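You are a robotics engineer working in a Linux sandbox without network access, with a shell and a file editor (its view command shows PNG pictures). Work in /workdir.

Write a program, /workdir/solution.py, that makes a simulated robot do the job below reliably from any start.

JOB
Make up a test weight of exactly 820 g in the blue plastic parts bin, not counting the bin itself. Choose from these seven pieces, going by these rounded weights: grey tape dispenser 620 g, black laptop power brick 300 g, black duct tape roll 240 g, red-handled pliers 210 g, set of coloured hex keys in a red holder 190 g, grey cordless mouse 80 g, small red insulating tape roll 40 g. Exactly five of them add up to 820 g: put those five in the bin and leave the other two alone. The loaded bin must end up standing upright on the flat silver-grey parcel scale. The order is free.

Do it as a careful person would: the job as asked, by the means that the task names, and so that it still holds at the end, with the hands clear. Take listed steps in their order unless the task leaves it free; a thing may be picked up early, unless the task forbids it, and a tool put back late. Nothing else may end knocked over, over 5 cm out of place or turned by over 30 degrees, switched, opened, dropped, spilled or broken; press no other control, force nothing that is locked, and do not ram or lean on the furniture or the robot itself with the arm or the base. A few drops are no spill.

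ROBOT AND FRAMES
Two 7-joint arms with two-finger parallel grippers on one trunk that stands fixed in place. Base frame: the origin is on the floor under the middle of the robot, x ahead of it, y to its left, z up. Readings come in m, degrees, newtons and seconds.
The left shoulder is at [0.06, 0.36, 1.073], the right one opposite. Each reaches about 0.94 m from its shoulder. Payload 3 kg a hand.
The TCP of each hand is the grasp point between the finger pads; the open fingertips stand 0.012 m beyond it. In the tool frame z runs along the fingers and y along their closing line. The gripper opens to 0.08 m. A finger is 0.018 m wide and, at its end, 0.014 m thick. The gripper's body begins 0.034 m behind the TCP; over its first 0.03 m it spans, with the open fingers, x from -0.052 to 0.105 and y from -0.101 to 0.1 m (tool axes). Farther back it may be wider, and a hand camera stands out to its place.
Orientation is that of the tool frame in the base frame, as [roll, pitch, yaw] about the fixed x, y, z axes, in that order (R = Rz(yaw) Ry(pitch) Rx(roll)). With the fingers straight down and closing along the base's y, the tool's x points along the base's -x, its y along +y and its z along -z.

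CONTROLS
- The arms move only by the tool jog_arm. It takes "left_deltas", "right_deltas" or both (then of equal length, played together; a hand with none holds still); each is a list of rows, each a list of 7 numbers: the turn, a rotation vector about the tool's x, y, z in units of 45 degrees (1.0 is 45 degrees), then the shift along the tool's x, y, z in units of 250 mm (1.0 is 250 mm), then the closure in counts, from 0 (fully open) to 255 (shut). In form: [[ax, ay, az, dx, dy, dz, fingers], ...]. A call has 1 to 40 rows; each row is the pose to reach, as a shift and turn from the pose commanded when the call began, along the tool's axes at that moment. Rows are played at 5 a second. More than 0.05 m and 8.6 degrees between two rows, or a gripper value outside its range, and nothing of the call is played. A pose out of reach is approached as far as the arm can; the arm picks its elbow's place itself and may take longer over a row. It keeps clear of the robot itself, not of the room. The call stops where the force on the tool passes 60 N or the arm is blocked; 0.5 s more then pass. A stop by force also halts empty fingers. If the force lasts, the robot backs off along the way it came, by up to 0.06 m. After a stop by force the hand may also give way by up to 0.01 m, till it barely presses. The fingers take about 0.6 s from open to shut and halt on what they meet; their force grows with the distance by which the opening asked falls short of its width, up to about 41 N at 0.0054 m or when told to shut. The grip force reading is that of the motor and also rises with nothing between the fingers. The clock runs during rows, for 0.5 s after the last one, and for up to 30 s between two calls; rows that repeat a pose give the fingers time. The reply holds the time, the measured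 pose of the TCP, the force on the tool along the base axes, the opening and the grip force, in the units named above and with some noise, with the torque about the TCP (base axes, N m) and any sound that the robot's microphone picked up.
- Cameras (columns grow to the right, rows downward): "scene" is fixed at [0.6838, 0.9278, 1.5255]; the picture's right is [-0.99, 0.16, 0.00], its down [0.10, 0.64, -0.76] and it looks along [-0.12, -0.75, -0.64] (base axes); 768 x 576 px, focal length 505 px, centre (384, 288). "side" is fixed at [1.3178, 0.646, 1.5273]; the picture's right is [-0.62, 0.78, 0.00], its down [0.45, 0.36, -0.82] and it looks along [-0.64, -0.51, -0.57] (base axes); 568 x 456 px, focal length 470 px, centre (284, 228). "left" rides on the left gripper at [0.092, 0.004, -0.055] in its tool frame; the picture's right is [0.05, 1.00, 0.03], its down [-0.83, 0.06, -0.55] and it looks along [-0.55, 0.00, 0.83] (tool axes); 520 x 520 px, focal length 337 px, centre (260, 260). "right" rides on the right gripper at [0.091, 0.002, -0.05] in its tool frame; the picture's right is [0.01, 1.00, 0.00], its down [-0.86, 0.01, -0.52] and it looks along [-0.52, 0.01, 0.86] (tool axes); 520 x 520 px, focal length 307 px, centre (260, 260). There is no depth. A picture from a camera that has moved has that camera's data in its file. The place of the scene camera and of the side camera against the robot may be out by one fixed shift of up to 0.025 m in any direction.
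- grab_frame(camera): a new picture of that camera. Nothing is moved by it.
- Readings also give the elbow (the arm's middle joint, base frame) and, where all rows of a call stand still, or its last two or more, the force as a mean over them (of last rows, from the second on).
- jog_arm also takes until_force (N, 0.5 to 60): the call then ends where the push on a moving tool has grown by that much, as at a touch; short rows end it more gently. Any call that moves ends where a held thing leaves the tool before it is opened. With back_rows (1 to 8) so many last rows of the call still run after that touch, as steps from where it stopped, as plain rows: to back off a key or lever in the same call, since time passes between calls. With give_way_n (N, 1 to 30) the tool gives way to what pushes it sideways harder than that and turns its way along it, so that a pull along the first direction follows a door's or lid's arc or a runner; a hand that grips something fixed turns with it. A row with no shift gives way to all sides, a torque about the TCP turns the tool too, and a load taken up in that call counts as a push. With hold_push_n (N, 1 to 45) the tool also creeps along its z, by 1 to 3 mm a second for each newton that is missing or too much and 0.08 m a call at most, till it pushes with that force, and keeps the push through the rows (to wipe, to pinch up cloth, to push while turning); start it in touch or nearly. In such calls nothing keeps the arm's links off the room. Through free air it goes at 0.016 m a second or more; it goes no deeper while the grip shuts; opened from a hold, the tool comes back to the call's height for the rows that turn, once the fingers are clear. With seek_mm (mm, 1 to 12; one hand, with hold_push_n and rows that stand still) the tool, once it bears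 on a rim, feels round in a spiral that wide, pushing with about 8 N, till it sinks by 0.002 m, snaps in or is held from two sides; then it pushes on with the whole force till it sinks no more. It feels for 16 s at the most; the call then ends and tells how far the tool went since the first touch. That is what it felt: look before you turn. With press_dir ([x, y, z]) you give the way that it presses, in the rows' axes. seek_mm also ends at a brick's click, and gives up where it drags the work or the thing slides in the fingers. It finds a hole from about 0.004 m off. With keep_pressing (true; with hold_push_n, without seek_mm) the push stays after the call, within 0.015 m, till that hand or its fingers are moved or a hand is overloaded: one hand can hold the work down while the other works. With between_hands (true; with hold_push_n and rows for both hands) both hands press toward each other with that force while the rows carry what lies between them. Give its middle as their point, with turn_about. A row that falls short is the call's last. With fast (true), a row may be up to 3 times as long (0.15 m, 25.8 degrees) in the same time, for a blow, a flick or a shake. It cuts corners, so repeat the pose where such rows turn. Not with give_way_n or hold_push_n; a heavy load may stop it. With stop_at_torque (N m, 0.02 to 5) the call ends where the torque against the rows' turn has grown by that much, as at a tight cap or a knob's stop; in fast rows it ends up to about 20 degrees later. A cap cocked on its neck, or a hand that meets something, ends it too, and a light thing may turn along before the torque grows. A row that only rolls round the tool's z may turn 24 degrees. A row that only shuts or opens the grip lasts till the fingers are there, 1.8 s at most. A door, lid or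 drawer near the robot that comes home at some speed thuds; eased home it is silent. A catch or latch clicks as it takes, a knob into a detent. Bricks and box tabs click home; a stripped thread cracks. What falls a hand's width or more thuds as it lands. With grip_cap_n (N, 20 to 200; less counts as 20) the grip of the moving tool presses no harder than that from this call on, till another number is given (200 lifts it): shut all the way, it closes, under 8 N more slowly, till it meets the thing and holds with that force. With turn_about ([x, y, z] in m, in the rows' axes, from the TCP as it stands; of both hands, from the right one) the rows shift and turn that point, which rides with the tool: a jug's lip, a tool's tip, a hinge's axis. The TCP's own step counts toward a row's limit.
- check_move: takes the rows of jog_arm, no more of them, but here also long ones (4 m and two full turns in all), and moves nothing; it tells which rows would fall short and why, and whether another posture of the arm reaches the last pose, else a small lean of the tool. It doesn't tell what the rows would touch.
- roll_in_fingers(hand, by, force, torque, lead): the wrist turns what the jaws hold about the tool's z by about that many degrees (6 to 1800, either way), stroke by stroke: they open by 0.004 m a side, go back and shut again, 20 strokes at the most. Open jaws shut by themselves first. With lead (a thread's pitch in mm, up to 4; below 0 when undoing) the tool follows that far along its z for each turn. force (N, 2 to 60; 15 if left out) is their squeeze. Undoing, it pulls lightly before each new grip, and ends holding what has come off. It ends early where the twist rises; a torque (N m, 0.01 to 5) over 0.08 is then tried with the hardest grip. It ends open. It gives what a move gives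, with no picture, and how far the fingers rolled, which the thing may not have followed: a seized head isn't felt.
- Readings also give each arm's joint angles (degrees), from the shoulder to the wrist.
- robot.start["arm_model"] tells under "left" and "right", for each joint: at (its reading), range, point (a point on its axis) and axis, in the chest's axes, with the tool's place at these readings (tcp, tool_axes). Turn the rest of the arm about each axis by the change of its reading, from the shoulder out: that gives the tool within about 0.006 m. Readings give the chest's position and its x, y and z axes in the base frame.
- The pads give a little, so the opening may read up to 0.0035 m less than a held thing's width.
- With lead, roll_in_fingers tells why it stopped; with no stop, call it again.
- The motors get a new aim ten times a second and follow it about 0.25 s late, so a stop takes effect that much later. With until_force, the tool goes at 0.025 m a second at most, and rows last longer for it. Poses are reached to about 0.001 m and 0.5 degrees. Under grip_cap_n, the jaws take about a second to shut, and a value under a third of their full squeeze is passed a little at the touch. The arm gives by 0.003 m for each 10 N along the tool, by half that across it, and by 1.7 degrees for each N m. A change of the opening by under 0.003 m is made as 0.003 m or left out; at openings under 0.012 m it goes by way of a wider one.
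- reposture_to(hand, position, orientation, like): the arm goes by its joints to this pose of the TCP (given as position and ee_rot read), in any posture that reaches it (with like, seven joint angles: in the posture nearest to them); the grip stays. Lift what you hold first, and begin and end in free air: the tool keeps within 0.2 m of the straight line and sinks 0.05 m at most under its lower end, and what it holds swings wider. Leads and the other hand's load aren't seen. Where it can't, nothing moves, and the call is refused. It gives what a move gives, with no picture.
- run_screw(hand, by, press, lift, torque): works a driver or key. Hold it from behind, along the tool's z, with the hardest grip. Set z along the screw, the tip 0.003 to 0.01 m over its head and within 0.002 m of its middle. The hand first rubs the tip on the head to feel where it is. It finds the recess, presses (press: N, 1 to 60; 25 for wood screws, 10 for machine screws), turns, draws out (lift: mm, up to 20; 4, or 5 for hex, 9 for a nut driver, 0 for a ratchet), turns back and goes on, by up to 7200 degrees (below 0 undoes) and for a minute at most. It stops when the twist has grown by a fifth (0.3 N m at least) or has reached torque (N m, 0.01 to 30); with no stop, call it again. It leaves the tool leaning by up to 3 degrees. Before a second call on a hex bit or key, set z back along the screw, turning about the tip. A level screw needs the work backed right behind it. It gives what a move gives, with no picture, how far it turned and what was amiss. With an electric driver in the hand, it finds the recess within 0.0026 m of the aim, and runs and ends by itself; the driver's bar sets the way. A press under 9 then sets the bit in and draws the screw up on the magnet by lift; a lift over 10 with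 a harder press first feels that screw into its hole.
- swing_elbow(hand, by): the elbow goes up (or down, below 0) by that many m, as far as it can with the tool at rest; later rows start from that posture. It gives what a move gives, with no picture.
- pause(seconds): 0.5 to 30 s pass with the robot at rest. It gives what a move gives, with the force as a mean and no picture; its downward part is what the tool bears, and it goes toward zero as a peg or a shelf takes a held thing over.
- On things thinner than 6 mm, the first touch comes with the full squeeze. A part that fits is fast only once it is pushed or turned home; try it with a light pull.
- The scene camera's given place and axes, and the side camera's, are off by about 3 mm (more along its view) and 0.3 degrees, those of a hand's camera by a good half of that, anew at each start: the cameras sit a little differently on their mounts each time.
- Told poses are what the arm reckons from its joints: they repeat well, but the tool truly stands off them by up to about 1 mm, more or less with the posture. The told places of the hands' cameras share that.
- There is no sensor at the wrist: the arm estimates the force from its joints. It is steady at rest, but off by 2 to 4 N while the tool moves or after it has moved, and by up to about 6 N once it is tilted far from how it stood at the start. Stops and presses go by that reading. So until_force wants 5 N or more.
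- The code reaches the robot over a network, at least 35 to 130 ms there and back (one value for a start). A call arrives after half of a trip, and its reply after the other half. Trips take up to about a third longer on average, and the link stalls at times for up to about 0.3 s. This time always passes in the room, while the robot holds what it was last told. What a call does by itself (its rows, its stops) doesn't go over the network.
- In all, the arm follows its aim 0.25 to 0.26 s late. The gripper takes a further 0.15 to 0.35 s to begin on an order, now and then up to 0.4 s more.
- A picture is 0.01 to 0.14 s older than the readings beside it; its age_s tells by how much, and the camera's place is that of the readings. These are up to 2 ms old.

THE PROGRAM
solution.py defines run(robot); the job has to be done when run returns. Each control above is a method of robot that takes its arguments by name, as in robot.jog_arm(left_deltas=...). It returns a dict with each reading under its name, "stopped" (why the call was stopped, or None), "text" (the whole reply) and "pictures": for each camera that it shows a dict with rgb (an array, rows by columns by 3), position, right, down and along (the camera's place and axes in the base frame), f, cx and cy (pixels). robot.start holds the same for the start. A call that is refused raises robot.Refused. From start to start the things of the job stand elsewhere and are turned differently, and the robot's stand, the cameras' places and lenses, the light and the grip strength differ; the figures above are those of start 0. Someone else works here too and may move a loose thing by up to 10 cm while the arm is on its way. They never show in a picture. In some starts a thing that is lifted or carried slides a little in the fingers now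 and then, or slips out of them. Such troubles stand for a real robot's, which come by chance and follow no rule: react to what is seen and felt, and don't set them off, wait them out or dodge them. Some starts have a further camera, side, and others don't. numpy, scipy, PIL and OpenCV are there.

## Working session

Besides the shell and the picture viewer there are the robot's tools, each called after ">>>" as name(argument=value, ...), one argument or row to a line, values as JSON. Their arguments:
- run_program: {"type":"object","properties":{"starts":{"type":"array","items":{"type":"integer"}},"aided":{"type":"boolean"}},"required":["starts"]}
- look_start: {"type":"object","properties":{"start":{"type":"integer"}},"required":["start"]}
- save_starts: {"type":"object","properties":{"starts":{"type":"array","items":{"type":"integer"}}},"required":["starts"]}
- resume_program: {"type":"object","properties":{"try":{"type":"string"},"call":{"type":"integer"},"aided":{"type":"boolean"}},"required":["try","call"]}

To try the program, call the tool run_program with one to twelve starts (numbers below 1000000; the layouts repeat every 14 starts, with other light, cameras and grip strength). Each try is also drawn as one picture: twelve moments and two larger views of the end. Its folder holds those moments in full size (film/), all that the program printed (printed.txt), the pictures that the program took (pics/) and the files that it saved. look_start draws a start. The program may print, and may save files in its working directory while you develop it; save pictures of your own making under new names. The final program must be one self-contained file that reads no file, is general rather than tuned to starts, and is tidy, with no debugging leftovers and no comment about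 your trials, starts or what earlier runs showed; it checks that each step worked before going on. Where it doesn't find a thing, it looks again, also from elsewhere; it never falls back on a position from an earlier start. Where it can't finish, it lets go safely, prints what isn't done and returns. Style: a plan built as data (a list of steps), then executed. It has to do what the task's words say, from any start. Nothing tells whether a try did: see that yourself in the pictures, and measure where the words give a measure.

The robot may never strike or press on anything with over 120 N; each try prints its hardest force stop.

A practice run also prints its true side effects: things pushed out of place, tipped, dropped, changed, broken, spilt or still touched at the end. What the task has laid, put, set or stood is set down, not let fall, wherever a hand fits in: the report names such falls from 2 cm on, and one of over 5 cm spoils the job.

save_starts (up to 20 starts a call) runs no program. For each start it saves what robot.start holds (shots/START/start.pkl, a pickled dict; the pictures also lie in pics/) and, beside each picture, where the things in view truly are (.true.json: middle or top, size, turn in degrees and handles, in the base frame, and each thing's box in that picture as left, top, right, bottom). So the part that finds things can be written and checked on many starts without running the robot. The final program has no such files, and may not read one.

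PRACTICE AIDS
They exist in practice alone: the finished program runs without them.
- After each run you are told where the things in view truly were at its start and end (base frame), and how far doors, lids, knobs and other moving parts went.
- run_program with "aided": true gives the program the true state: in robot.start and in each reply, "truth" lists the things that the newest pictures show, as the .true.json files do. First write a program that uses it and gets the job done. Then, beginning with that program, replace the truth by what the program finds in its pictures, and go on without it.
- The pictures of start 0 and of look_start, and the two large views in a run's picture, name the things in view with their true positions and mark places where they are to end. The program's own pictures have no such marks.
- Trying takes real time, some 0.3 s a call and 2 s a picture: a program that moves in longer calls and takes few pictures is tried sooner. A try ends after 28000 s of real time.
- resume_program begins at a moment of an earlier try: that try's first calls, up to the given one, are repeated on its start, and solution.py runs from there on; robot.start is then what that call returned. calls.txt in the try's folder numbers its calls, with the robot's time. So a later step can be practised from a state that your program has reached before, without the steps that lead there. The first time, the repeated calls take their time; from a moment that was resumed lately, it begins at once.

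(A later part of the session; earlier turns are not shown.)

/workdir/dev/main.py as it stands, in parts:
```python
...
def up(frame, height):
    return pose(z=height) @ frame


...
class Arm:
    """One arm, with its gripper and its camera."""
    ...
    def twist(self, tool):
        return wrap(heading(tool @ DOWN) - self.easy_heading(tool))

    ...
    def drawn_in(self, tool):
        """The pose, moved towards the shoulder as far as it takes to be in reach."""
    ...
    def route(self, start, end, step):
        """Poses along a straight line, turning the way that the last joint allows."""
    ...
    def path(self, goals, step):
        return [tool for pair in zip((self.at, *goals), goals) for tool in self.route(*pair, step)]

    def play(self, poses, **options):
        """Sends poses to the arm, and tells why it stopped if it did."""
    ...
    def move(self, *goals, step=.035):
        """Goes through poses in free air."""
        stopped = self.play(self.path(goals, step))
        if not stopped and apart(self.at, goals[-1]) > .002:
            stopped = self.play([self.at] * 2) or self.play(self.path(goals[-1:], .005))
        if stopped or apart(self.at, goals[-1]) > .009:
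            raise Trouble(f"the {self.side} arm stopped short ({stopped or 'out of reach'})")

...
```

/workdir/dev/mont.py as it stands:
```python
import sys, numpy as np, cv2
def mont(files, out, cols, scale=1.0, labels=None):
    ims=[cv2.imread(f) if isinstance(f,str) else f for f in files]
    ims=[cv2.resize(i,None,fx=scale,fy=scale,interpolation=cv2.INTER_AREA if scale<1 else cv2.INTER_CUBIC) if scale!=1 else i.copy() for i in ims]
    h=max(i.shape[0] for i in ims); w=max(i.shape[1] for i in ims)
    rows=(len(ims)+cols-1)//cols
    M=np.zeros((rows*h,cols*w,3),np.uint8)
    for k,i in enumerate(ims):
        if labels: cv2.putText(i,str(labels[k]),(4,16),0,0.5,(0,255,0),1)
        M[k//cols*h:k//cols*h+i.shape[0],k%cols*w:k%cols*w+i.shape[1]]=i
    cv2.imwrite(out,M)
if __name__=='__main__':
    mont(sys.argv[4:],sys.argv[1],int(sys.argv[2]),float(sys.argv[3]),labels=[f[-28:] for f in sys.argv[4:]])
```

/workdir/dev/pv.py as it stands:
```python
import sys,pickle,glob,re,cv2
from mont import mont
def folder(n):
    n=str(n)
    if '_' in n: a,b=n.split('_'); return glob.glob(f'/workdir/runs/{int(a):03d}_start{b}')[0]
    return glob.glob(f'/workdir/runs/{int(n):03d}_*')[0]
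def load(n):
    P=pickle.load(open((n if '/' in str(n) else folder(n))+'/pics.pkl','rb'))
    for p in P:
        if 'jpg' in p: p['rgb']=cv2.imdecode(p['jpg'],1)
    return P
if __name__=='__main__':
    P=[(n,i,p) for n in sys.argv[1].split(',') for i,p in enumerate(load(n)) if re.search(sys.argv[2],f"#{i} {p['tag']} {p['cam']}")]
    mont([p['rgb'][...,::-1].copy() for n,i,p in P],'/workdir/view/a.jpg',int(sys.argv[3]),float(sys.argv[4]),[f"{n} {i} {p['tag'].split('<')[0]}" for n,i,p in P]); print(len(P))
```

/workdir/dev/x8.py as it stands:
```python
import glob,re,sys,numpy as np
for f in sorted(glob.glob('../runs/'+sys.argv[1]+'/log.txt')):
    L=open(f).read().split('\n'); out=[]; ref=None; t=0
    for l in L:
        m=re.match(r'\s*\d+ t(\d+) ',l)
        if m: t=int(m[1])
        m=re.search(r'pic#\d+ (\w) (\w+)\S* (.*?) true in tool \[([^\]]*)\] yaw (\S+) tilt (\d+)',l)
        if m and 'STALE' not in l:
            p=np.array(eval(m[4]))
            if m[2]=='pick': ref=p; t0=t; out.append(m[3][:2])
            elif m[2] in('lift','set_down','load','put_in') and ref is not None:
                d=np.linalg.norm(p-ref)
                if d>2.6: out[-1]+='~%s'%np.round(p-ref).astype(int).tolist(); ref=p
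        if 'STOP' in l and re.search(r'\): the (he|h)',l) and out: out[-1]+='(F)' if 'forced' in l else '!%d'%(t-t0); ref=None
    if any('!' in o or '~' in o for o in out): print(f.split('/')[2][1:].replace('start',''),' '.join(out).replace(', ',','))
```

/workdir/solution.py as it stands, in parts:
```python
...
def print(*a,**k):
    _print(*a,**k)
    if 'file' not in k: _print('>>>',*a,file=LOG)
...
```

```bash
cd /workdir/runs; for s in 102 103 105 106 109; do echo == $s; ls -la 019_start$s | tail -n +4 | awk '{print $5,$8,$9}' | tr '\n' ';'; echo; tail -3 019_start$s/printed.txt; tail -2 019_start$s/calls.txt | cut -c1-200; done; dmesg 2>/dev/null | grep -i -E "oom|killed" | tail; free -m
```

```text
== 102
6245 1970 calls.txt;4096 18:10 film;1496449 1970 film.png;24587 18:08 log.txt;12288 18:10 pics;147 18:09 printed.txt;67000 17:56 solution.py;
Trying to put the hex keys in the bin: it slipped out of the fingers.
Trying to put the insulating tape in the bin: it slipped out of the fingers.
303 697.6 s jog_arm
304 697.7 s grab_frame
== 103
1559 1970 calls.txt;4096 18:04 film;1362629 1970 film.png;0 17:56 log.txt;4096 18:03 pics;69 18:03 printed.txt;67000 17:56 solution.py;
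Trying to stand the bin on the scale: it slipped out of the fingers.
79 215.5 s grab_frame
80 219.6 s jog_arm
== 105
1357 1970 calls.txt;4096 18:03 film;1512356 1970 film.png;0 17:56 log.txt;4096 18:02 pics;0 17:56 printed.txt;67000 17:56 solution.py;
69 197.2 s jog_arm
70 197.2 s grab_frame
== 106
773 1970 calls.txt;4096 18:01 film;1440069 1970 film.png;0 17:56 log.txt;4096 18:01 pics;0 17:56 printed.txt;67000 17:56 solution.py;
40 134.5 s jog_arm
41 134.7 s grab_frame
== 109
1682 1970 calls.txt;4096 18:03 film;1436977 1970 film.png;0 17:56 log.txt;4096 18:03 pics;0 17:56 printed.txt;67000 17:56 solution.py;
85 229.1 s jog_arm
86 229.9 s grab_frame
               total        used        free      shared  buff/cache   available
Mem:            3983         370        3386          13         456        3613
Swap:              0           0           0
```

```bash
cd /workdir/dev; n=$(grep -n "108 N" ../runs/019_start107/log.txt | cut -d: -f1); sed -n "$((n-22)),$((n+8))p" ../runs/019_start107/log.txt | sed -E 's/ +/ /g' | cut -c1-200; echo; n=$(grep -n "forearm" ../runs/019_start108/log.txt | head -1 | cut -d: -f1); sed -n "$((n-62)),$((n+30))p" ../runs/019_start108/log.txt | sed -E 's/ +/ /g' | grep -v "pic#.*tour" | cut -c1-200
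```

```text
 ## short tape -0.001
298 t676 r let_go<put_in<load tape [673.5, -394.7, 849.8] F [0.9, -1.4, 0.3] gap 0.0673 0.0 
299 t677 r let_go<put_in<load tape [673.8, -393.9, 895.5] F [-0.1, 0.2, 0.3] gap 0.0673 0.0 
300 t681 r travel<look_at<inspect bin [737.4, -443.9, 1065.5] F [-0.6, 0.0, 0.6] gap 0.0673 0.2 
301 t682 r look_at<inspect<check_bin bin [737.4, -444.0, 1065.5] F [-0.9, -0.1, 0.5] gap 0.0799 0.0 
302 pic#105 r look_at<inspect<check_bin bin true in tool [36.5, 3.1, -211.2] yaw 0 tilt 0 at [0.718, -0.446, 0.852] -168.0
 ## inspect bin at [ 0.717 -0.446 0.79 ] 12 err [-1.1 -0.4 0.5] -0 1.809
 ## loaded tape at [ 0.673 -0.393 0.833] 12 err [-0.1 -0.3 11.5] 28 in bin [-33. 61. 41.] tilt 0 0.94
303 t687 r travel<travel<look_at pliers [429.2, -499.0, 1150.4] F [0.3, -0.4, -1.1] gap 0.0799 0.1 
304 t692 l travel<look_at<inspect pliers [770.8, 321.7, 936.3] F [-1.5, 1.2, 0.6] gap 0.0799 0.0 
305 pic#106 l look_at<inspect<approach pliers true in tool [18.5, 5.8, -157.3] yaw -167 tilt 1 at [0.776, 0.34, 0.779] -113.0
 ## inspect pliers at [0.783 0.339 0.772] -113 err [-0.4 1.7 1. ] -0 1.747
 ## grasp pliers 0.914 left [0.045 0. 0.017] [168. 0. -14.] 0.043 (array([ 0.68 , -0.064]), 90)
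306 t695 l travel<approach<load pliers [765.3, 297.2, 848.5] F [-1.1, 0.0, 0.3] gap 0.0429 0.0 
307 pic#107 l approach<load pliers true in tool [23.2, 15.6, -77.4] yaw -168 tilt 1 at [0.776, 0.34, 0.779] -113.0
 ## hover pliers at [0.784 0.342 0.772] -112 err [1. 4.9 1. ] 1 0.004 1.407 1.526
308 t699 l pick<load pliers [765.3, 296.8, 788.8] F [-2.0, 4.3, 1.4] gap 0.0429 0.0 
309 t700 l pick<load pliers [765.5, 296.7, 788.6] F [-3.2, 4.8, -0.6] gap 0.0264 33.9 
310 pic#108 l pick<load pliers true in tool [42.4, 9.8, -20.3] yaw -176 tilt 1 at [0.784, 0.34, 0.779] -121.0
311 t702 l lift<load pliers [765.8, 296.8, 818.8] F [-1.2, 1.3, -1.5] gap 0.0264 33.5 
312 pic#109 l lift<load pliers true in tool [42.2, 9.9, -20.4] yaw -176 tilt 1 at [0.784, 0.34, 0.809] -121.0
313 t707 l travel<set_down<load pliers [725.1, 152.2, 892.6] F [-1.4, 3.3, -1.0] gap 0.0238 34.6 STOP stopped in row 24 (left hand): the force
>>> Trying to put the pliers in the bin: the left arm stopped short (stopped in row 24 (left hand): the force on the tool passed its limit at 108 N (the readings are from after the stop); the commande
314 t708 l recover pliers [724.9, 151.4, 892.6] F [-1.4, 3.0, -2.0] gap 0.0238 34.1 
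315 t709 l recover pliers [725.3, 151.0, 919.5] F [-1.6, 1.6, 0.2] gap 0.0 0.1 STOP stopped in row 3 (left hand): the held t
>>> Trying to put the pliers in the bin: it slipped out of the fingers.
316 t710 l recover pliers [725.2, 150.9, 919.5] F [-1.4, 1.8, 0.2] gap 0.0 24.7 
317 t711 l let_go<recover pliers [725.2, 150.9, 919.5] F [-1.4, 1.8, 0.2] gap 0.0119 0.0 
318 t713 l let_go<recover pliers [725.0, 151.1, 964.8] F [-0.9, 3.4, -1.2] gap 0.0119 0.1 
319 t718 l travel<tour<survey [520.0, 119.9, 1199.7] F [-1.1, 0.6, -0.5] gap 0.0119 0.1 
320 t719 l tour<survey [519.9, 119.9, 1199.7] F [-0.8, 0.5, -0.4] gap 0.0799 0.1 

212 pic#68 r look_at<inspect<approach tape true in tool [19.9, 0.9, -160.8] yaw 13 tilt 0 at [0.607, 0.089, 0.799] 93.0
 ## inspect tape at [0.608 0.09 0.79 ] 0 err [0.5 0.7 0.4] -93 1.935
 ## grasp tape 0.0 right [0. 0. 0.018] [80. 0. 16.] 0.078 None
213 t501 r travel<approach<load tape [608.7, 89.5, 867.6] F [0.5, -1.1, 0.0] gap 0.0799 0.0 
214 pic#69 r approach<load tape true in tool [18.3, 1.6, -66.1] yaw 13 tilt 0 at [0.607, 0.089, 0.799] 93.0
 ## hover tape at [0.608 0.09 0.79 ] 0 err [0.5 0.7 0.4] -93 0.0 1.965 1.965
215 t504 r pick<load tape [607.0, 90.3, 807.0] F [0.5, -1.0, 0.5] gap 0.0799 0.1 
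216 t506 r pick<load tape [607.1, 90.3, 807.1] F [0.6, -1.0, 0.4] gap 0.0598 28.2 
217 pic#70 r pick<load tape true in tool [0.6, 0.9, -7.2] yaw 13 tilt 0 at [0.606, 0.089, 0.8] 93.0
218 t508 r lift<put_in<load tape [607.1, 90.1, 837.6] F [1.4, -2.1, -0.8] gap 0.0598 28.2 
219 pic#71 r lift<put_in<load tape true in tool [0.9, 0.9, -7.7] yaw 13 tilt 0 at [0.606, 0.089, 0.83] 93.0
220 t513 r travel<put_in<load tape [634.0, -414.5, 989.6] F [0.2, -1.7, -0.1] gap 0.0598 28.6 
221 pic#72 r put_in<load tape true in tool [0.1, -0.0, -7.9] yaw 14 tilt 0 at [0.632, -0.415, 0.982] 26.0
222 t519 r put_in<load tape [635.5, -413.4, 876.9] F [1.2, -1.2, 0.5] gap 0.0598 28.0 STOP stopped in row 25 (right hand): the forc
223 t521 r put_in<load tape [635.1, -413.9, 875.1] F [-0.2, -0.2, 0.9] gap 0.0598 27.8 STOP stopped in row 4 (right hand): the force
 ## short tape 0.007
224 t522 r let_go<put_in<load tape [635.5, -413.8, 875.5] F [0.5, -1.2, 1.7] gap 0.0658 0.0 
225 t524 r let_go<put_in<load tape [634.5, -413.2, 920.3] F [1.3, -1.3, 1.0] gap 0.0658 0.1 
226 t527 r travel<look_at<inspect bin [700.4, -461.9, 1084.5] F [0.5, -1.9, 1.1] gap 0.0658 0.0 
227 t529 r look_at<inspect<check_bin bin [700.3, -461.9, 1084.6] F [0.2, -1.6, 1.1] gap 0.0798 0.0 
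228 pic#73 r look_at<inspect<check_bin bin true in tool [35.2, 1.5, -212.7] yaw 0 tilt 0 at [0.68, -0.466, 0.87] -167.0
 ## inspect bin at [ 0.679 -0.467 0.808] 12 err [-0.5 -0.6 0.4] -1 1.616
 ## loaded tape at [ 0.635 -0.414 0.851] 12 err [ 1.2 -19.8 11.4] -9 in bin [-29. 81. 41.] tilt 21 1.14
229 t533 r travel<travel<look_at pliers [429.8, -499.3, 1150.1] F [-0.3, -0.8, 0.4] gap 0.0798 0.0 
230 t538 l travel<look_at<inspect pliers [725.7, 297.1, 946.3] F [-0.6, -0.1, -0.1] gap 0.0664 0.0 
231 t539 l look_at<inspect<approach pliers [725.6, 297.0, 946.4] F [-0.6, -0.3, -0.1] gap 0.08 0.0 
232 pic#74 l look_at<inspect<approach pliers true in tool [26.7, -7.1, -153.9] yaw 30 tilt 1 at [0.7, 0.339, 0.798] -37.0
 ## inspect pliers at [0.707 0.347 0.79 ] -37 err [ 2. 1.4 -0.1] -0 1.749
 ## grasp pliers 0.535 left [-0.025 0. 0.017] [ -0. 0. -22.] 0.067 (array([ 0.648, -0.064]), -90)
233 t544 l travel<approach<load pliers [686.6, 361.8, 867.5] F [0.2, -1.3, 0.2] gap 0.067 0.0 
234 pic#75 l approach<load pliers true in tool [-3.5, -10.1, -73.6] yaw 0 tilt 1 at [0.7, 0.339, 0.798] -37.0
 ## hover pliers at [0.704 0.348 0.79 ] -37 err [-0.4 2.5 -0.1] -0 0.003 1.767 1.742
235 t547 l pick<load pliers [686.9, 361.4, 807.6] F [-0.9, -0.1, -0.4] gap 0.067 0.1 
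236 t549 l pick<load pliers [687.0, 361.5, 807.5] F [-0.4, 0.4, -0.4] gap 0.0528 28.4 
237 pic#76 l pick<load pliers true in tool [18.9, -8.6, -17.9] yaw -1 tilt 1 at [0.701, 0.34, 0.798] -38.0
238 t550 l lift<load pliers [686.9, 361.5, 837.1] F [0.0, -1.3, -1.9] gap 0.0527 28.2 
239 pic#77 l lift<load pliers true in tool [18.7, -8.5, -18.5] yaw -1 tilt 1 at [0.701, 0.34, 0.827] -38.0
240 t554 l travel<set_down<load pliers [650.1, -39.5, 848.1] F [0.0, -0.5, -2.1] gap 0.0528 27.8 
241 t556 l travel<set_down<load pliers [650.2, -39.3, 848.0] F [0.0, -0.2, -2.0] gap 0.0528 27.6 
242 t556 l travel<set_down<load pliers [648.0, -38.7, 847.9] F [0.4, -0.2, -2.8] gap 0.0528 28.2 
243 pic#78 l set_down<load pliers true in tool [18.8, -7.9, -18.3] yaw -1 tilt 0 at [0.64, -0.063, 0.838] -91.0
244 t560 l set_down<load pliers [647.8, -38.6, 807.5] F [-0.5, -1.3, -0.1] gap 0.0528 27.7 STOP stopped in row 13 (left hand): the force
245 t561 l set_down<load pliers [647.8, -38.5, 807.5] F [-0.2, -2.2, -0.3] gap 0.0528 27.7 STOP stopped in row 5 (left hand): the force 
246 t563 l let_go<set_down<load pliers [647.8, -38.5, 807.5] F [-0.2, -1.8, 0.0] gap 0.0648 0.1 
247 t564 l let_go<set_down<load pliers [647.3, -38.7, 851.8] F [-0.3, -1.2, -0.3] gap 0.0648 0.0 
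248 t572 l travel<travel<look_at pliers [431.4, 500.0, 1150.7] F [-0.7, -0.7, 0.0] gap 0.0648 0.1 
249 t578 r travel<look_at<inspect pliers [648.5, -9.9, 946.8] F [1.5, -1.4, -0.6] gap 0.0798 0.1 
250 pic#79 r look_at<inspect<approach pliers true in tool [23.0, 9.5, -156.3] yaw 179 tilt 1 at [0.639, -0.063, 0.798] -91.0
 ## inspect pliers at [ 0.647 -0.064 0.79 ] -91 err [-0.1 -0.9 -0.1] -0 1.773
 ## grasp pliers 0.0 right [-0.066 0. 0.016] [180. 0. 30.] 0.07 None
251 t581 r travel<approach<load pliers [648.2, 2.1, 866.2] F [0.2, -1.7, -0.3] gap 0.0698 0.1 
252 pic#80 r approach<load pliers true in tool [-22.6, 8.0, -91.7] yaw 180 tilt 1 at [0.639, -0.063, 0.798] -91.0
 ## hover pliers at [ 0.647 -0.065 0.79 ] -91 err [ 0.1 -1.4 -0.1] 0 0.001 1.834 1.841
253 t584 r pick<load pliers [648.4, 1.6, 805.7] F [0.8, -2.7, 2.5] gap 0.0698 0.1 
254 t586 r pick<load pliers [648.1, 1.8, 805.7] F [0.7, -1.8, 0.9] gap 0.0542 27.4 
255 pic#81 r pick<load pliers true in tool [-52.5, 8.0, -39.1] yaw -180 tilt 1 at [0.639, -0.063, 0.798] -91.0
256 t588 r lift<put_in<load pliers [646.9, -46.7, 904.5] F [-0.3, -0.3, 0.1] gap 0.0299 0.1 STOP stopped in row 10 (right hand): the held
>>> Trying to put the pliers in the bin: it slipped out of the fingers.
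257 t589 r recover pliers [647.0, -47.1, 904.4] F [0.6, -1.0, -0.1] gap 0.0 20.7 
258 t591 r let_go<recover pliers [647.0, -47.1, 904.4] F [0.5, -1.0, -0.1] gap 0.012 0.1 
259 t592 r let_go<recover pliers [646.6, -46.7, 949.3] F [-0.3, -0.7, 0.1] gap 0.012 0.0 
260 t597 r travel<travel<tour [510.7, -331.0, 1149.9] F [-0.1, -0.2, 0.6] gap 0.012 0.0 STOP stopped in row 20 (right hand): the arm 
>>> Trying to put the pliers in the bin: the right arm stopped short (stopped in row 20 (right hand): the arm was blocked (forearm on something outside); the commanded pose is now the measured one).
261 t599 r travel<travel<tour [508.0, -333.5, 1150.0] F [0.4, -0.3, 1.0] gap 0.012 0.0 STOP stopped in row 3 (right hand): the arm w
>>> Trying to put the pliers in the bin: the right arm stopped short (stopped in row 3 (right hand): the arm was blocked (forearm on something outside); the commanded pose is now the measured one).
262 t600 r travel<travel<tour [496.9, -358.0, 1150.0] F [0.7, -1.4, -0.3] gap 0.012 0.1 STOP stopped in row 4 (right hand): the arm w
>>> Trying to put the pliers in the bin: the right arm stopped short (stopped in row 4 (right hand): the arm was blocked; the commanded pose is now the measured one).
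263 t602 r travel<travel<tour [489.5, -366.0, 1148.7] F [0.5, -1.2, 0.3] gap 0.012 0.0 STOP stopped in row 3 (right hand): the arm w
>>> Trying to put the pliers in the bin: the right arm stopped short (stopped in row 3 (right hand): the arm was blocked; the commanded pose is now the measured one).
264 t604 r travel<travel<tour [473.5, -399.5, 1149.1] F [0.4, -0.9, 0.9] gap 0.012 0.1 STOP stopped in row 4 (right hand): the arm w
>>> Trying to put the pliers in the bin: the right arm stopped short (stopped in row 4 (right hand): the arm was blocked; the commanded pose is now the measured one).
265 t606 r travel<travel<tour [429.1, -500.3, 1150.0] F [1.0, -0.8, 0.6] gap 0.012 0.1 
266 t611 l travel<tour<survey [519.3, 119.3, 1200.0] F [-1.6, -1.0, -0.9] gap 0.0648 0.0 
267 t612 l tour<survey [519.7, 119.6, 1200.0] F [-0.6, -1.4, 0.6] gap 0.0798 0.0 
269 t615 l travel<tour<survey [519.3, 380.2, 1200.0] F [-1.2, -0.9, -0.9] gap 0.0798 0.0 
271 t619 l travel<tour<survey [519.4, 639.9, 1198.9] F [-1.0, -0.9, -0.5] gap 0.0798 0.1 
273 t624 l travel<tour<survey [669.9, 710.4, 1179.6] F [0.0, -0.6, -0.5] gap 0.0798 0.0 
275 t628 l travel<tour<survey [770.0, 559.6, 1178.9] F [-1.1, -1.1, 0.0] gap 0.0798 0.1 
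277 t630 l travel<tour<survey [788.9, 340.3, 1181.1] F [-0.7, -1.1, -0.1] gap 0.0798 0.0 
279 t633 l travel<tour<survey [750.3, 119.8, 1179.6] F [-0.9, -0.8, 1.2] gap 0.0798 0.1 
281 t640 l travel<travel<tour [429.4, 500.3, 1148.9] F [-0.5, 0.4, 0.2] gap 0.0798 0.1 
282 t643 r travel<tour<survey [541.7, -439.9, 1200.0] F [-0.1, -0.3, 0.3] gap 0.012 0.1 
283 t644 r tour<survey [541.6, -440.0, 1200.0] F [-0.2, -0.3, 0.4] gap 0.0799 0.0 
285 t647 r travel<tour<survey [519.6, -240.4, 1200.1] F [0.7, -0.4, -0.4] gap 0.0799 0.1 
```

```bash
cd /workdir/dev; ls ../runs/019_start108/film ../runs/019_start107/film | head -40; ls ../runs/019_start108/pics | wc -l; ls ../runs/019_start108/pics | sed -n '1,8p'; python3 pv.py 19_107 '^#(10[6-9]|11[0156]) ' 4 .8
```

```text
../runs/019_start107/film:
00_0s.png
01_26s.png
02_54s.png
03_135s.png
04_171s.png
05_217s.png
06_302s.png
07_384s.png
08_481s.png
09_601s.png
10_745s.png
11_891s.png

../runs/019_start108/film:
00_0s.png
01_25s.png
02_46s.png
03_100s.png
04_164s.png
05_208s.png
06_263s.png
07_332s.png
08_416s.png
09_519s.png
10_611s.png
11_737s.png
214
000_left.json
000_left.png
000_right.json
000_right.png
000_scene.json
000_scene.png
000_side.json
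000_side.png
8
```

View /workdir/runs/019_start108/film.png

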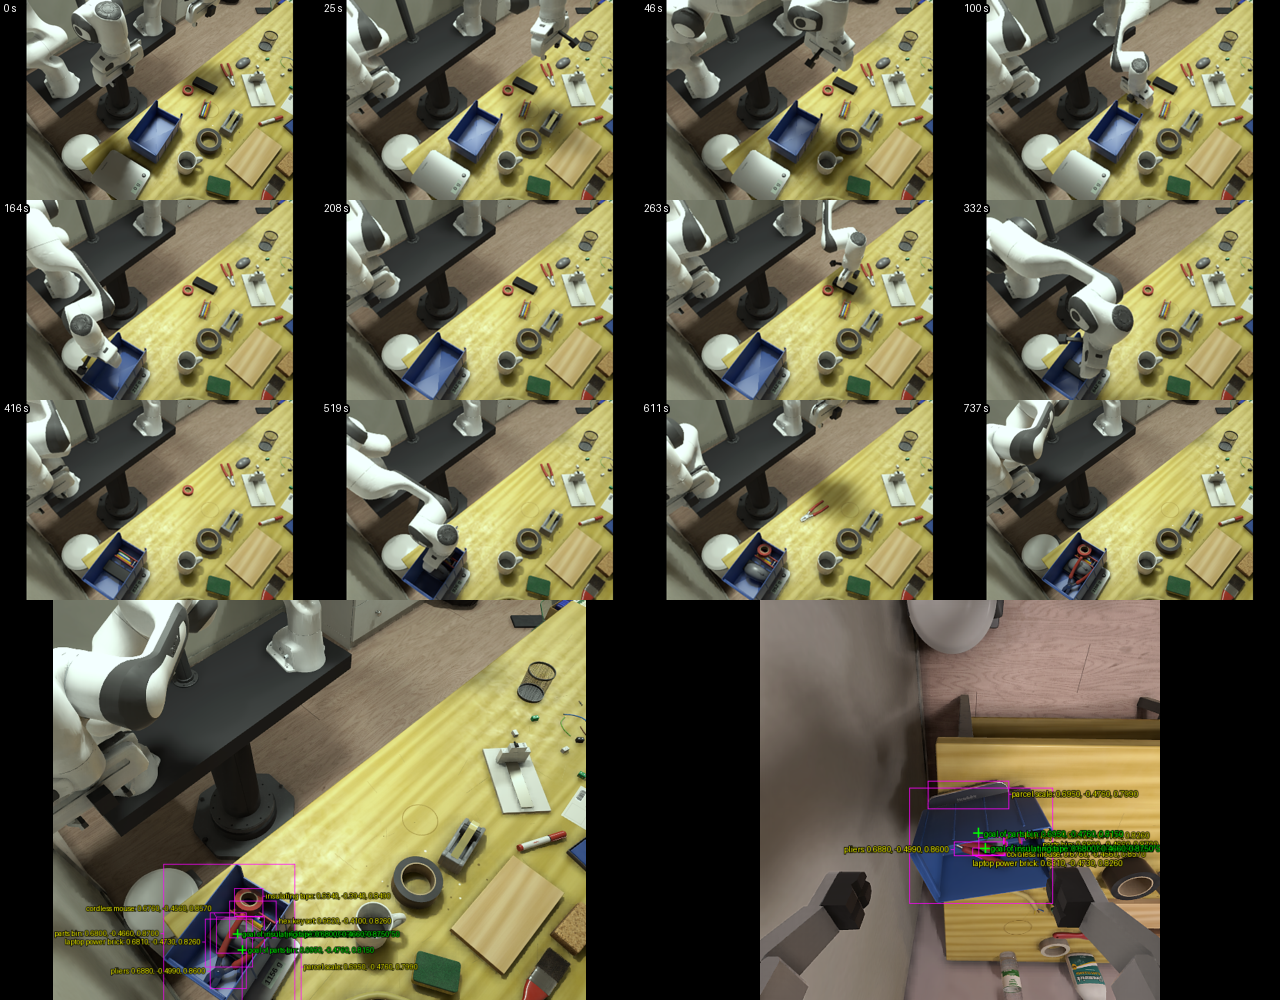

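View /workdir/view/a.jpg

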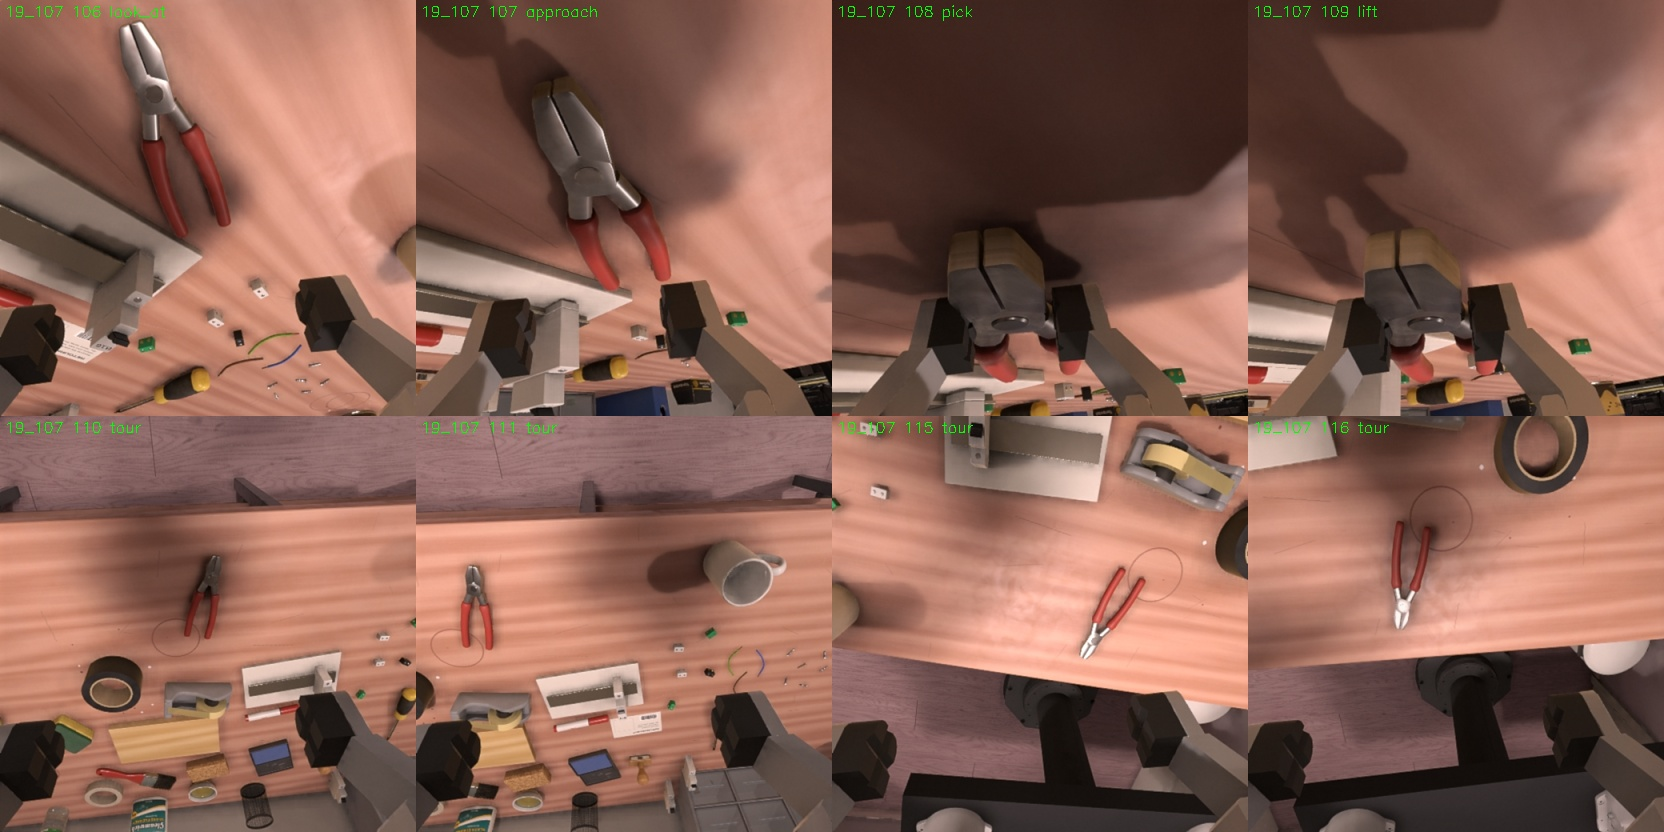

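```bash
cd /workdir/dev; cat main.py > ../solution.py; cat >> ../solution.py <<'E'
def run(robot):
    arm=Arm(robot,'right'); rd=arm.read
    def read(r):
        rd(r); print(np.round(arm.at[:3,3],3),round(arm.twist(arm.at)),r['right_elbow'],r['right_joint angles'],r.get('stopped'))
    arm.read=read; read(robot.start)
    arm.move(arm.drawn_in(up(arm.at,1.15-arm.at[2,3])))
    P=arm.route(arm.at,arm.rest,.03)
    for p in P[1::2]:
        if arm.play(arm.path([p],.035)): break
    r=robot.swing_elbow(hand='right',by=.3); read(r); print(r['text'])
    r=robot.swing_elbow(hand='right',by=.3); read(r); print(r['text'])
    arm.move(arm.rest)
E
```

```text
(no output)
```

>>> resume_program(
  try="019_start108",
  call=259,
  aided=true,
)

```text
start 108: the program ran to its end; ended at 607 s after 10 calls; force stops 0; side effects: pliers was let fall 4 cm into its place; picture: runs/020_start108/film.png
truly, at the start (base frame, m): laptop power brick middle [0.655, 0.178, 0.804], turned 10.0 degrees; parts bin middle [0.673, -0.229, 0.852], turned -168.0 degrees; hex key set middle [0.75, 0.057, 0.804], turned 112.0 degrees; pliers middle [0.7, 0.339, 0.798], turned -37.0 degrees; cordless mouse middle [0.716, 0.482, 0.808], turned -7.0 degrees; insulating tape middle [0.607, 0.089, 0.799], turned 93.0 degrees; parcel scale middle [0.695, -0.476, 0.799], turned 103.0 degrees
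truly, at the end (base frame, m): laptop power brick middle [0.681, -0.473, 0.826], turned -167.0 degrees; parts bin middle [0.68, -0.466, 0.87], turned -167.0 degrees; hex key set middle [0.662, -0.41, 0.826], turned 11.0 degrees; pliers middle [0.633, -0.065, 0.798], turned -98.0 degrees; cordless mouse middle [0.681, -0.48, 0.857], turned -71.0 degrees; insulating tape middle [0.634, -0.394, 0.849], turned 21.0 degrees; parcel scale middle [0.695, -0.476, 0.799], turned 103.0 degrees
truly, parts that move: sixteen amp breaker lever turns from -35 (shut) to 35 (open) degrees: -35 at the start, -35 to -35 on the way, -35 at the end; parcel scale tare button slides from 0 (shut) to 2 (open) mm: -0 at the start, -0 to -0 on the way, -0 at the end
4 [0.1871, -0.5251, 1.3241] [-74.6, 42.1, 107.9, 113.3, -34.8, 78.6, -14.5] None
[ 0.545 -0.259  1.15 ] -10 [0.1471, -0.548, 1.3248] [-86.4, 43.7, 114.5, 119.0, -34.8, 80.4, -7.2] None
[ 0.518 -0.314  1.15 ] -14 [0.1029, -0.572, 1.3183] [-97.7, 47.3, 120.1, 124.2, -35.7, 82.5, -0.5] None
[ 0.508 -0.334  1.15 ] -16 [0.0809, -0.5661, 1.3251] [-103.7, 45.8, 122.5, 126.0, -33.8, 82.2, 0.0] stopped in row 3 (right hand): the arm was blocked (forearm on something outside); the commanded pose is now the measured one
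[ 0.508 -0.334  1.15 ] -16 [0.0359, -0.4291, 1.3911] [-143.8, 23.4, 149.9, 128.1, -7.7, 72.1, -22.2] None
t: 603.5
left_position: [0.4317, 0.5001, 1.1509]
left_ee_rot: [179.9, 0.0, 179.6]
left_wrist_force: [0.5, 0.0, -1.1]
left_moment: [0.17, 0.15, 0.05]
left_finger_gap: 0.0648
left_grasp_force: 0.0
left_joint angles: [-124.7, 60.1, 127.9, 132.1, -43.3, 93.5, 19.0]
left_elbow: [-0.028, 0.6007, 1.2749]
right_position: [0.5083, -0.3339, 1.1495]
right_ee_rot: [176.4, 2.2, -147.4]
right_wrist_force: [0.1, -0.3, 0.8]
right_moment: [-0.01, 0.06, -0.2]
right_finger_gap: 0.012
right_grasp_force: 0.1
right_joint angles: [-143.8, 23.4, 149.9, 128.1, -7.7, 72.1, -22.2]
right_elbow: [0.0359, -0.4291, 1.3911]
right hand out of reach, approached as far as the arm can: row 1
chest position: [-0.0, 0.0002, 1.0731]
chest axes: [[1.0, 0.0, 0.0], [0.0, 1.0, -0.0002], [0.0, 0.0002, 1.0]]
hardest press of base, trunk or arm so far: 40 N
stops so far: 1
[ 0.508 -0.334  1.15 ] -16 [0.0359, -0.4291, 1.3911] [-143.7, 23.4, 149.9, 128.1, -7.7, 72.1, -22.1] None
t: 604.4
left_position: [0.4317, 0.4997, 1.151]
left_ee_rot: [-180.0, 0.0, 179.6]
left_wrist_force: [0.5, -0.1, -0.7]
left_moment: [0.2, 0.11, 0.01]
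left_finger_gap: 0.0648
left_grasp_force: 0.1
left_joint angles: [-124.7, 60.1, 127.9, 132.1, -43.3, 93.5, 19.0]
left_elbow: [-0.028, 0.6007, 1.2749]
right_position: [0.5082, -0.3342, 1.1496]
right_ee_rot: [176.4, 2.2, -147.4]
right_wrist_force: [0.6, -0.8, 0.1]
right_moment: [0.01, 0.09, -0.21]
right_finger_gap: 0.012
right_grasp_force: 0.1
right_joint angles: [-143.7, 23.4, 149.9, 128.1, -7.7, 72.1, -22.1]
right_elbow: [0.0359, -0.4291, 1.3911]
right hand out of reach, approached as far as the arm can: row 1
chest position: [-0.0, 0.0, 1.0731]
chest axes: [[1.0, 0.0, 0.0], [0.0, 1.0, 0.0], [0.0, 0.0, 1.0]]
hardest press of base, trunk or arm so far: 40 N
stops so far: 1
[ 0.43 -0.5   1.15] -24 [-0.0489, -0.5289, 1.3299] [-139.9, 47.0, 133.9, 134.1, -32.1, 83.7, 8.8] None
```

```bash
cd /workdir/dev; grep -n "maps" main.py job.py; python3 x8.py '019*' | cut -c1-700;  n=$(grep -n "did not go" ../runs/019_start111/log.txt | head -1 | cut -d: -f1); sed -n "$((n-14)),$((n+12))p" ../runs/019_start111/log.txt | sed -E 's/ +/ /g' | grep -v "pic#.*tour" | cut -c1-200
```

```text
main.py:262:        self.maps, self.contrasts = {}, {}
main.py:280:        """Fills in the colour maps, given how this camera renders grey and the table's wood."""
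main.py:291:        self.maps = {
main.py:305:            evidence = (2 * self.maps[colour] - 1) * self.open
main.py:312:        bare = cv2.erode(np.float32(self.maps["wood"] * self.open > .5), np.ones((9, 9)))
main.py:347:                found = self.maps[colour][window]
main.py:400:        total = total + weight * view.sample(view.maps[colour] * view.open, points)
main.py:454:    maps = {colour: from_above(views, colour, height) for colour in {colour for colour, _ in shape if colour}}
main.py:456:    scores = np.array([sum(cv2.filter2D(found, -1, stencil(shape, colour, yaw)) for colour, found in maps.items())
main.py:478:            if view.sample(view.open * (view.maps["blue"] < .9), points).mean() > .97:
main.py:490:        free, counts = view.maps["wood"].copy(), np.zeros_like(view.open)
job.py:481:        layers = {**view.maps, "light": cv2.GaussianBlur(view.light, (0, 0), 2)}
19_101 bi!2 bi~[-1,1,-30]!2 bi br ke ke mo mo ta!2 ta!3 ta pl!3 pl pl~[2,-1,-4]
19_102 bi br br ke!3 ke
19_107 bi br br ke!1 ke ke mo ta!4 ta pl!9 pl pl~[2,0,-5]
19_108 bi br br ke ke mo mo ta pl pl!2 pl
19_110 bi br br ke ke mo mo ta pl pl~[3,-1,-7]
19_111 bi~[2,0,-7] br br ke ke mo mo ta pl pl~[3,0,-8] pl~[1,0,-4]
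 ## hover pliers at [ 0.648 -0.063 0.776] -90 err [-0.2 -1. -0. ] -0 0.002 1.769 1.785
251 t578 r pick<load pliers [647.9, 4.4, 791.5] F [-1.8, -2.2, 0.4] gap 0.07 0.0 
252 t579 r pick<load pliers [647.5, 5.2, 791.6] F [-2.4, -1.7, 0.6] gap 0.0538 55.4 
253 pic#81 r pick<load pliers true in tool [-54.4, 7.1, -40.3] yaw -180 tilt 1 at [0.64, -0.062, 0.784] -90.0
254 t583 r lift<put_in<load pliers [647.6, -74.0, 911.4] F [1.2, 0.1, -1.8] gap 0.0538 55.4 
255 t584 r lift<put_in<load pliers [647.2, -74.9, 940.8] F [0.8, -2.2, -2.9] gap 0.0538 55.7 
256 pic#82 r lift<put_in<load pliers true in tool [-54.2, 7.2, -40.9] yaw -179 tilt 54 at [0.64, -0.107, 0.881] -89.0
257 t590 r travel<put_in<load pliers [614.8, -470.0, 1091.7] F [1.7, -0.3, -1.0] gap 0.0536 54.7 
258 t591 r travel<put_in<load pliers [614.9, -469.8, 1091.7] F [1.6, -0.3, -0.9] gap 0.0536 54.6 
259 t592 r travel<put_in<load pliers [614.1, -469.0, 1094.3] F [1.5, -1.2, -1.6] gap 0.0536 54.4 
260 pic#83 r put_in<load pliers true in tool [-51.0, 7.6, -48.3] yaw -179 tilt 60 at [0.6, -0.492, 1.029] -104.0
261 t599 r put_in<load pliers [615.3, -469.3, 940.1] F [0.8, -0.2, -0.9] gap 0.0536 54.9 STOP stopped in row 33 (right hand): the forc
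262 t600 r put_in<load pliers [615.5, -468.2, 939.1] F [0.5, -1.1, -1.9] gap 0.0536 55.3 STOP stopped in row 3 (right hand): the force
 ## short pliers 0.04
>>> Trying to put the pliers in the bin: the pliers did not go down into the bin.
263 t601 r recover pliers [615.6, -468.3, 939.5] F [0.5, -1.1, -1.9] gap 0.0536 55.0 
264 t603 r recover pliers [614.9, -468.5, 969.4] F [0.4, -1.2, -2.2] gap 0.0536 54.9 
265 t608 r travel<set_down<recover pliers [648.2, -73.7, 950.9] F [1.1, -0.6, 0.3] gap 0.0536 54.9 
266 pic#84 r set_down<recover pliers true in tool [-52.3, 6.4, -47.2] yaw -178 tilt 59 at [0.642, -0.101, 0.886] -88.0
267 t616 r set_down<recover pliers [648.2, -15.4, 857.4] F [0.1, -0.6, -1.3] gap 0.0538 55.9 
268 t623 r set_down<recover pliers [647.2, 5.9, 794.0] F [-0.5, -2.7, 0.0] gap 0.0538 55.2 STOP stopped in row 29 (right hand): the forc
269 t625 r set_down<recover pliers [647.1, 5.4, 794.1] F [-2.7, -0.7, 0.2] gap 0.0538 54.4 STOP stopped in row 4 (right hand): the force
270 t626 r let_go<set_down<recover pliers [647.8, 4.3, 793.8] F [-0.7, -2.0, -0.7] gap 0.0658 0.1 
271 t628 r let_go<set_down<recover pliers [647.8, 4.1, 838.9] F [-0.1, -1.3, -0.5] gap 0.0658 0.1 
272 t635 r travel<travel<tour [427.5, -499.2, 1150.7] F [1.2, -1.0, 1.0] gap 0.0658 0.1 
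273 t636 r travel<travel<tour [427.6, -499.2, 1150.7] F [1.2, -0.7, 1.0] gap 0.0658 0.0 
274 t637 r travel<travel<tour [430.8, -499.8, 1149.7] F [0.5, -0.5, 0.6] gap 0.0658 0.1 
```

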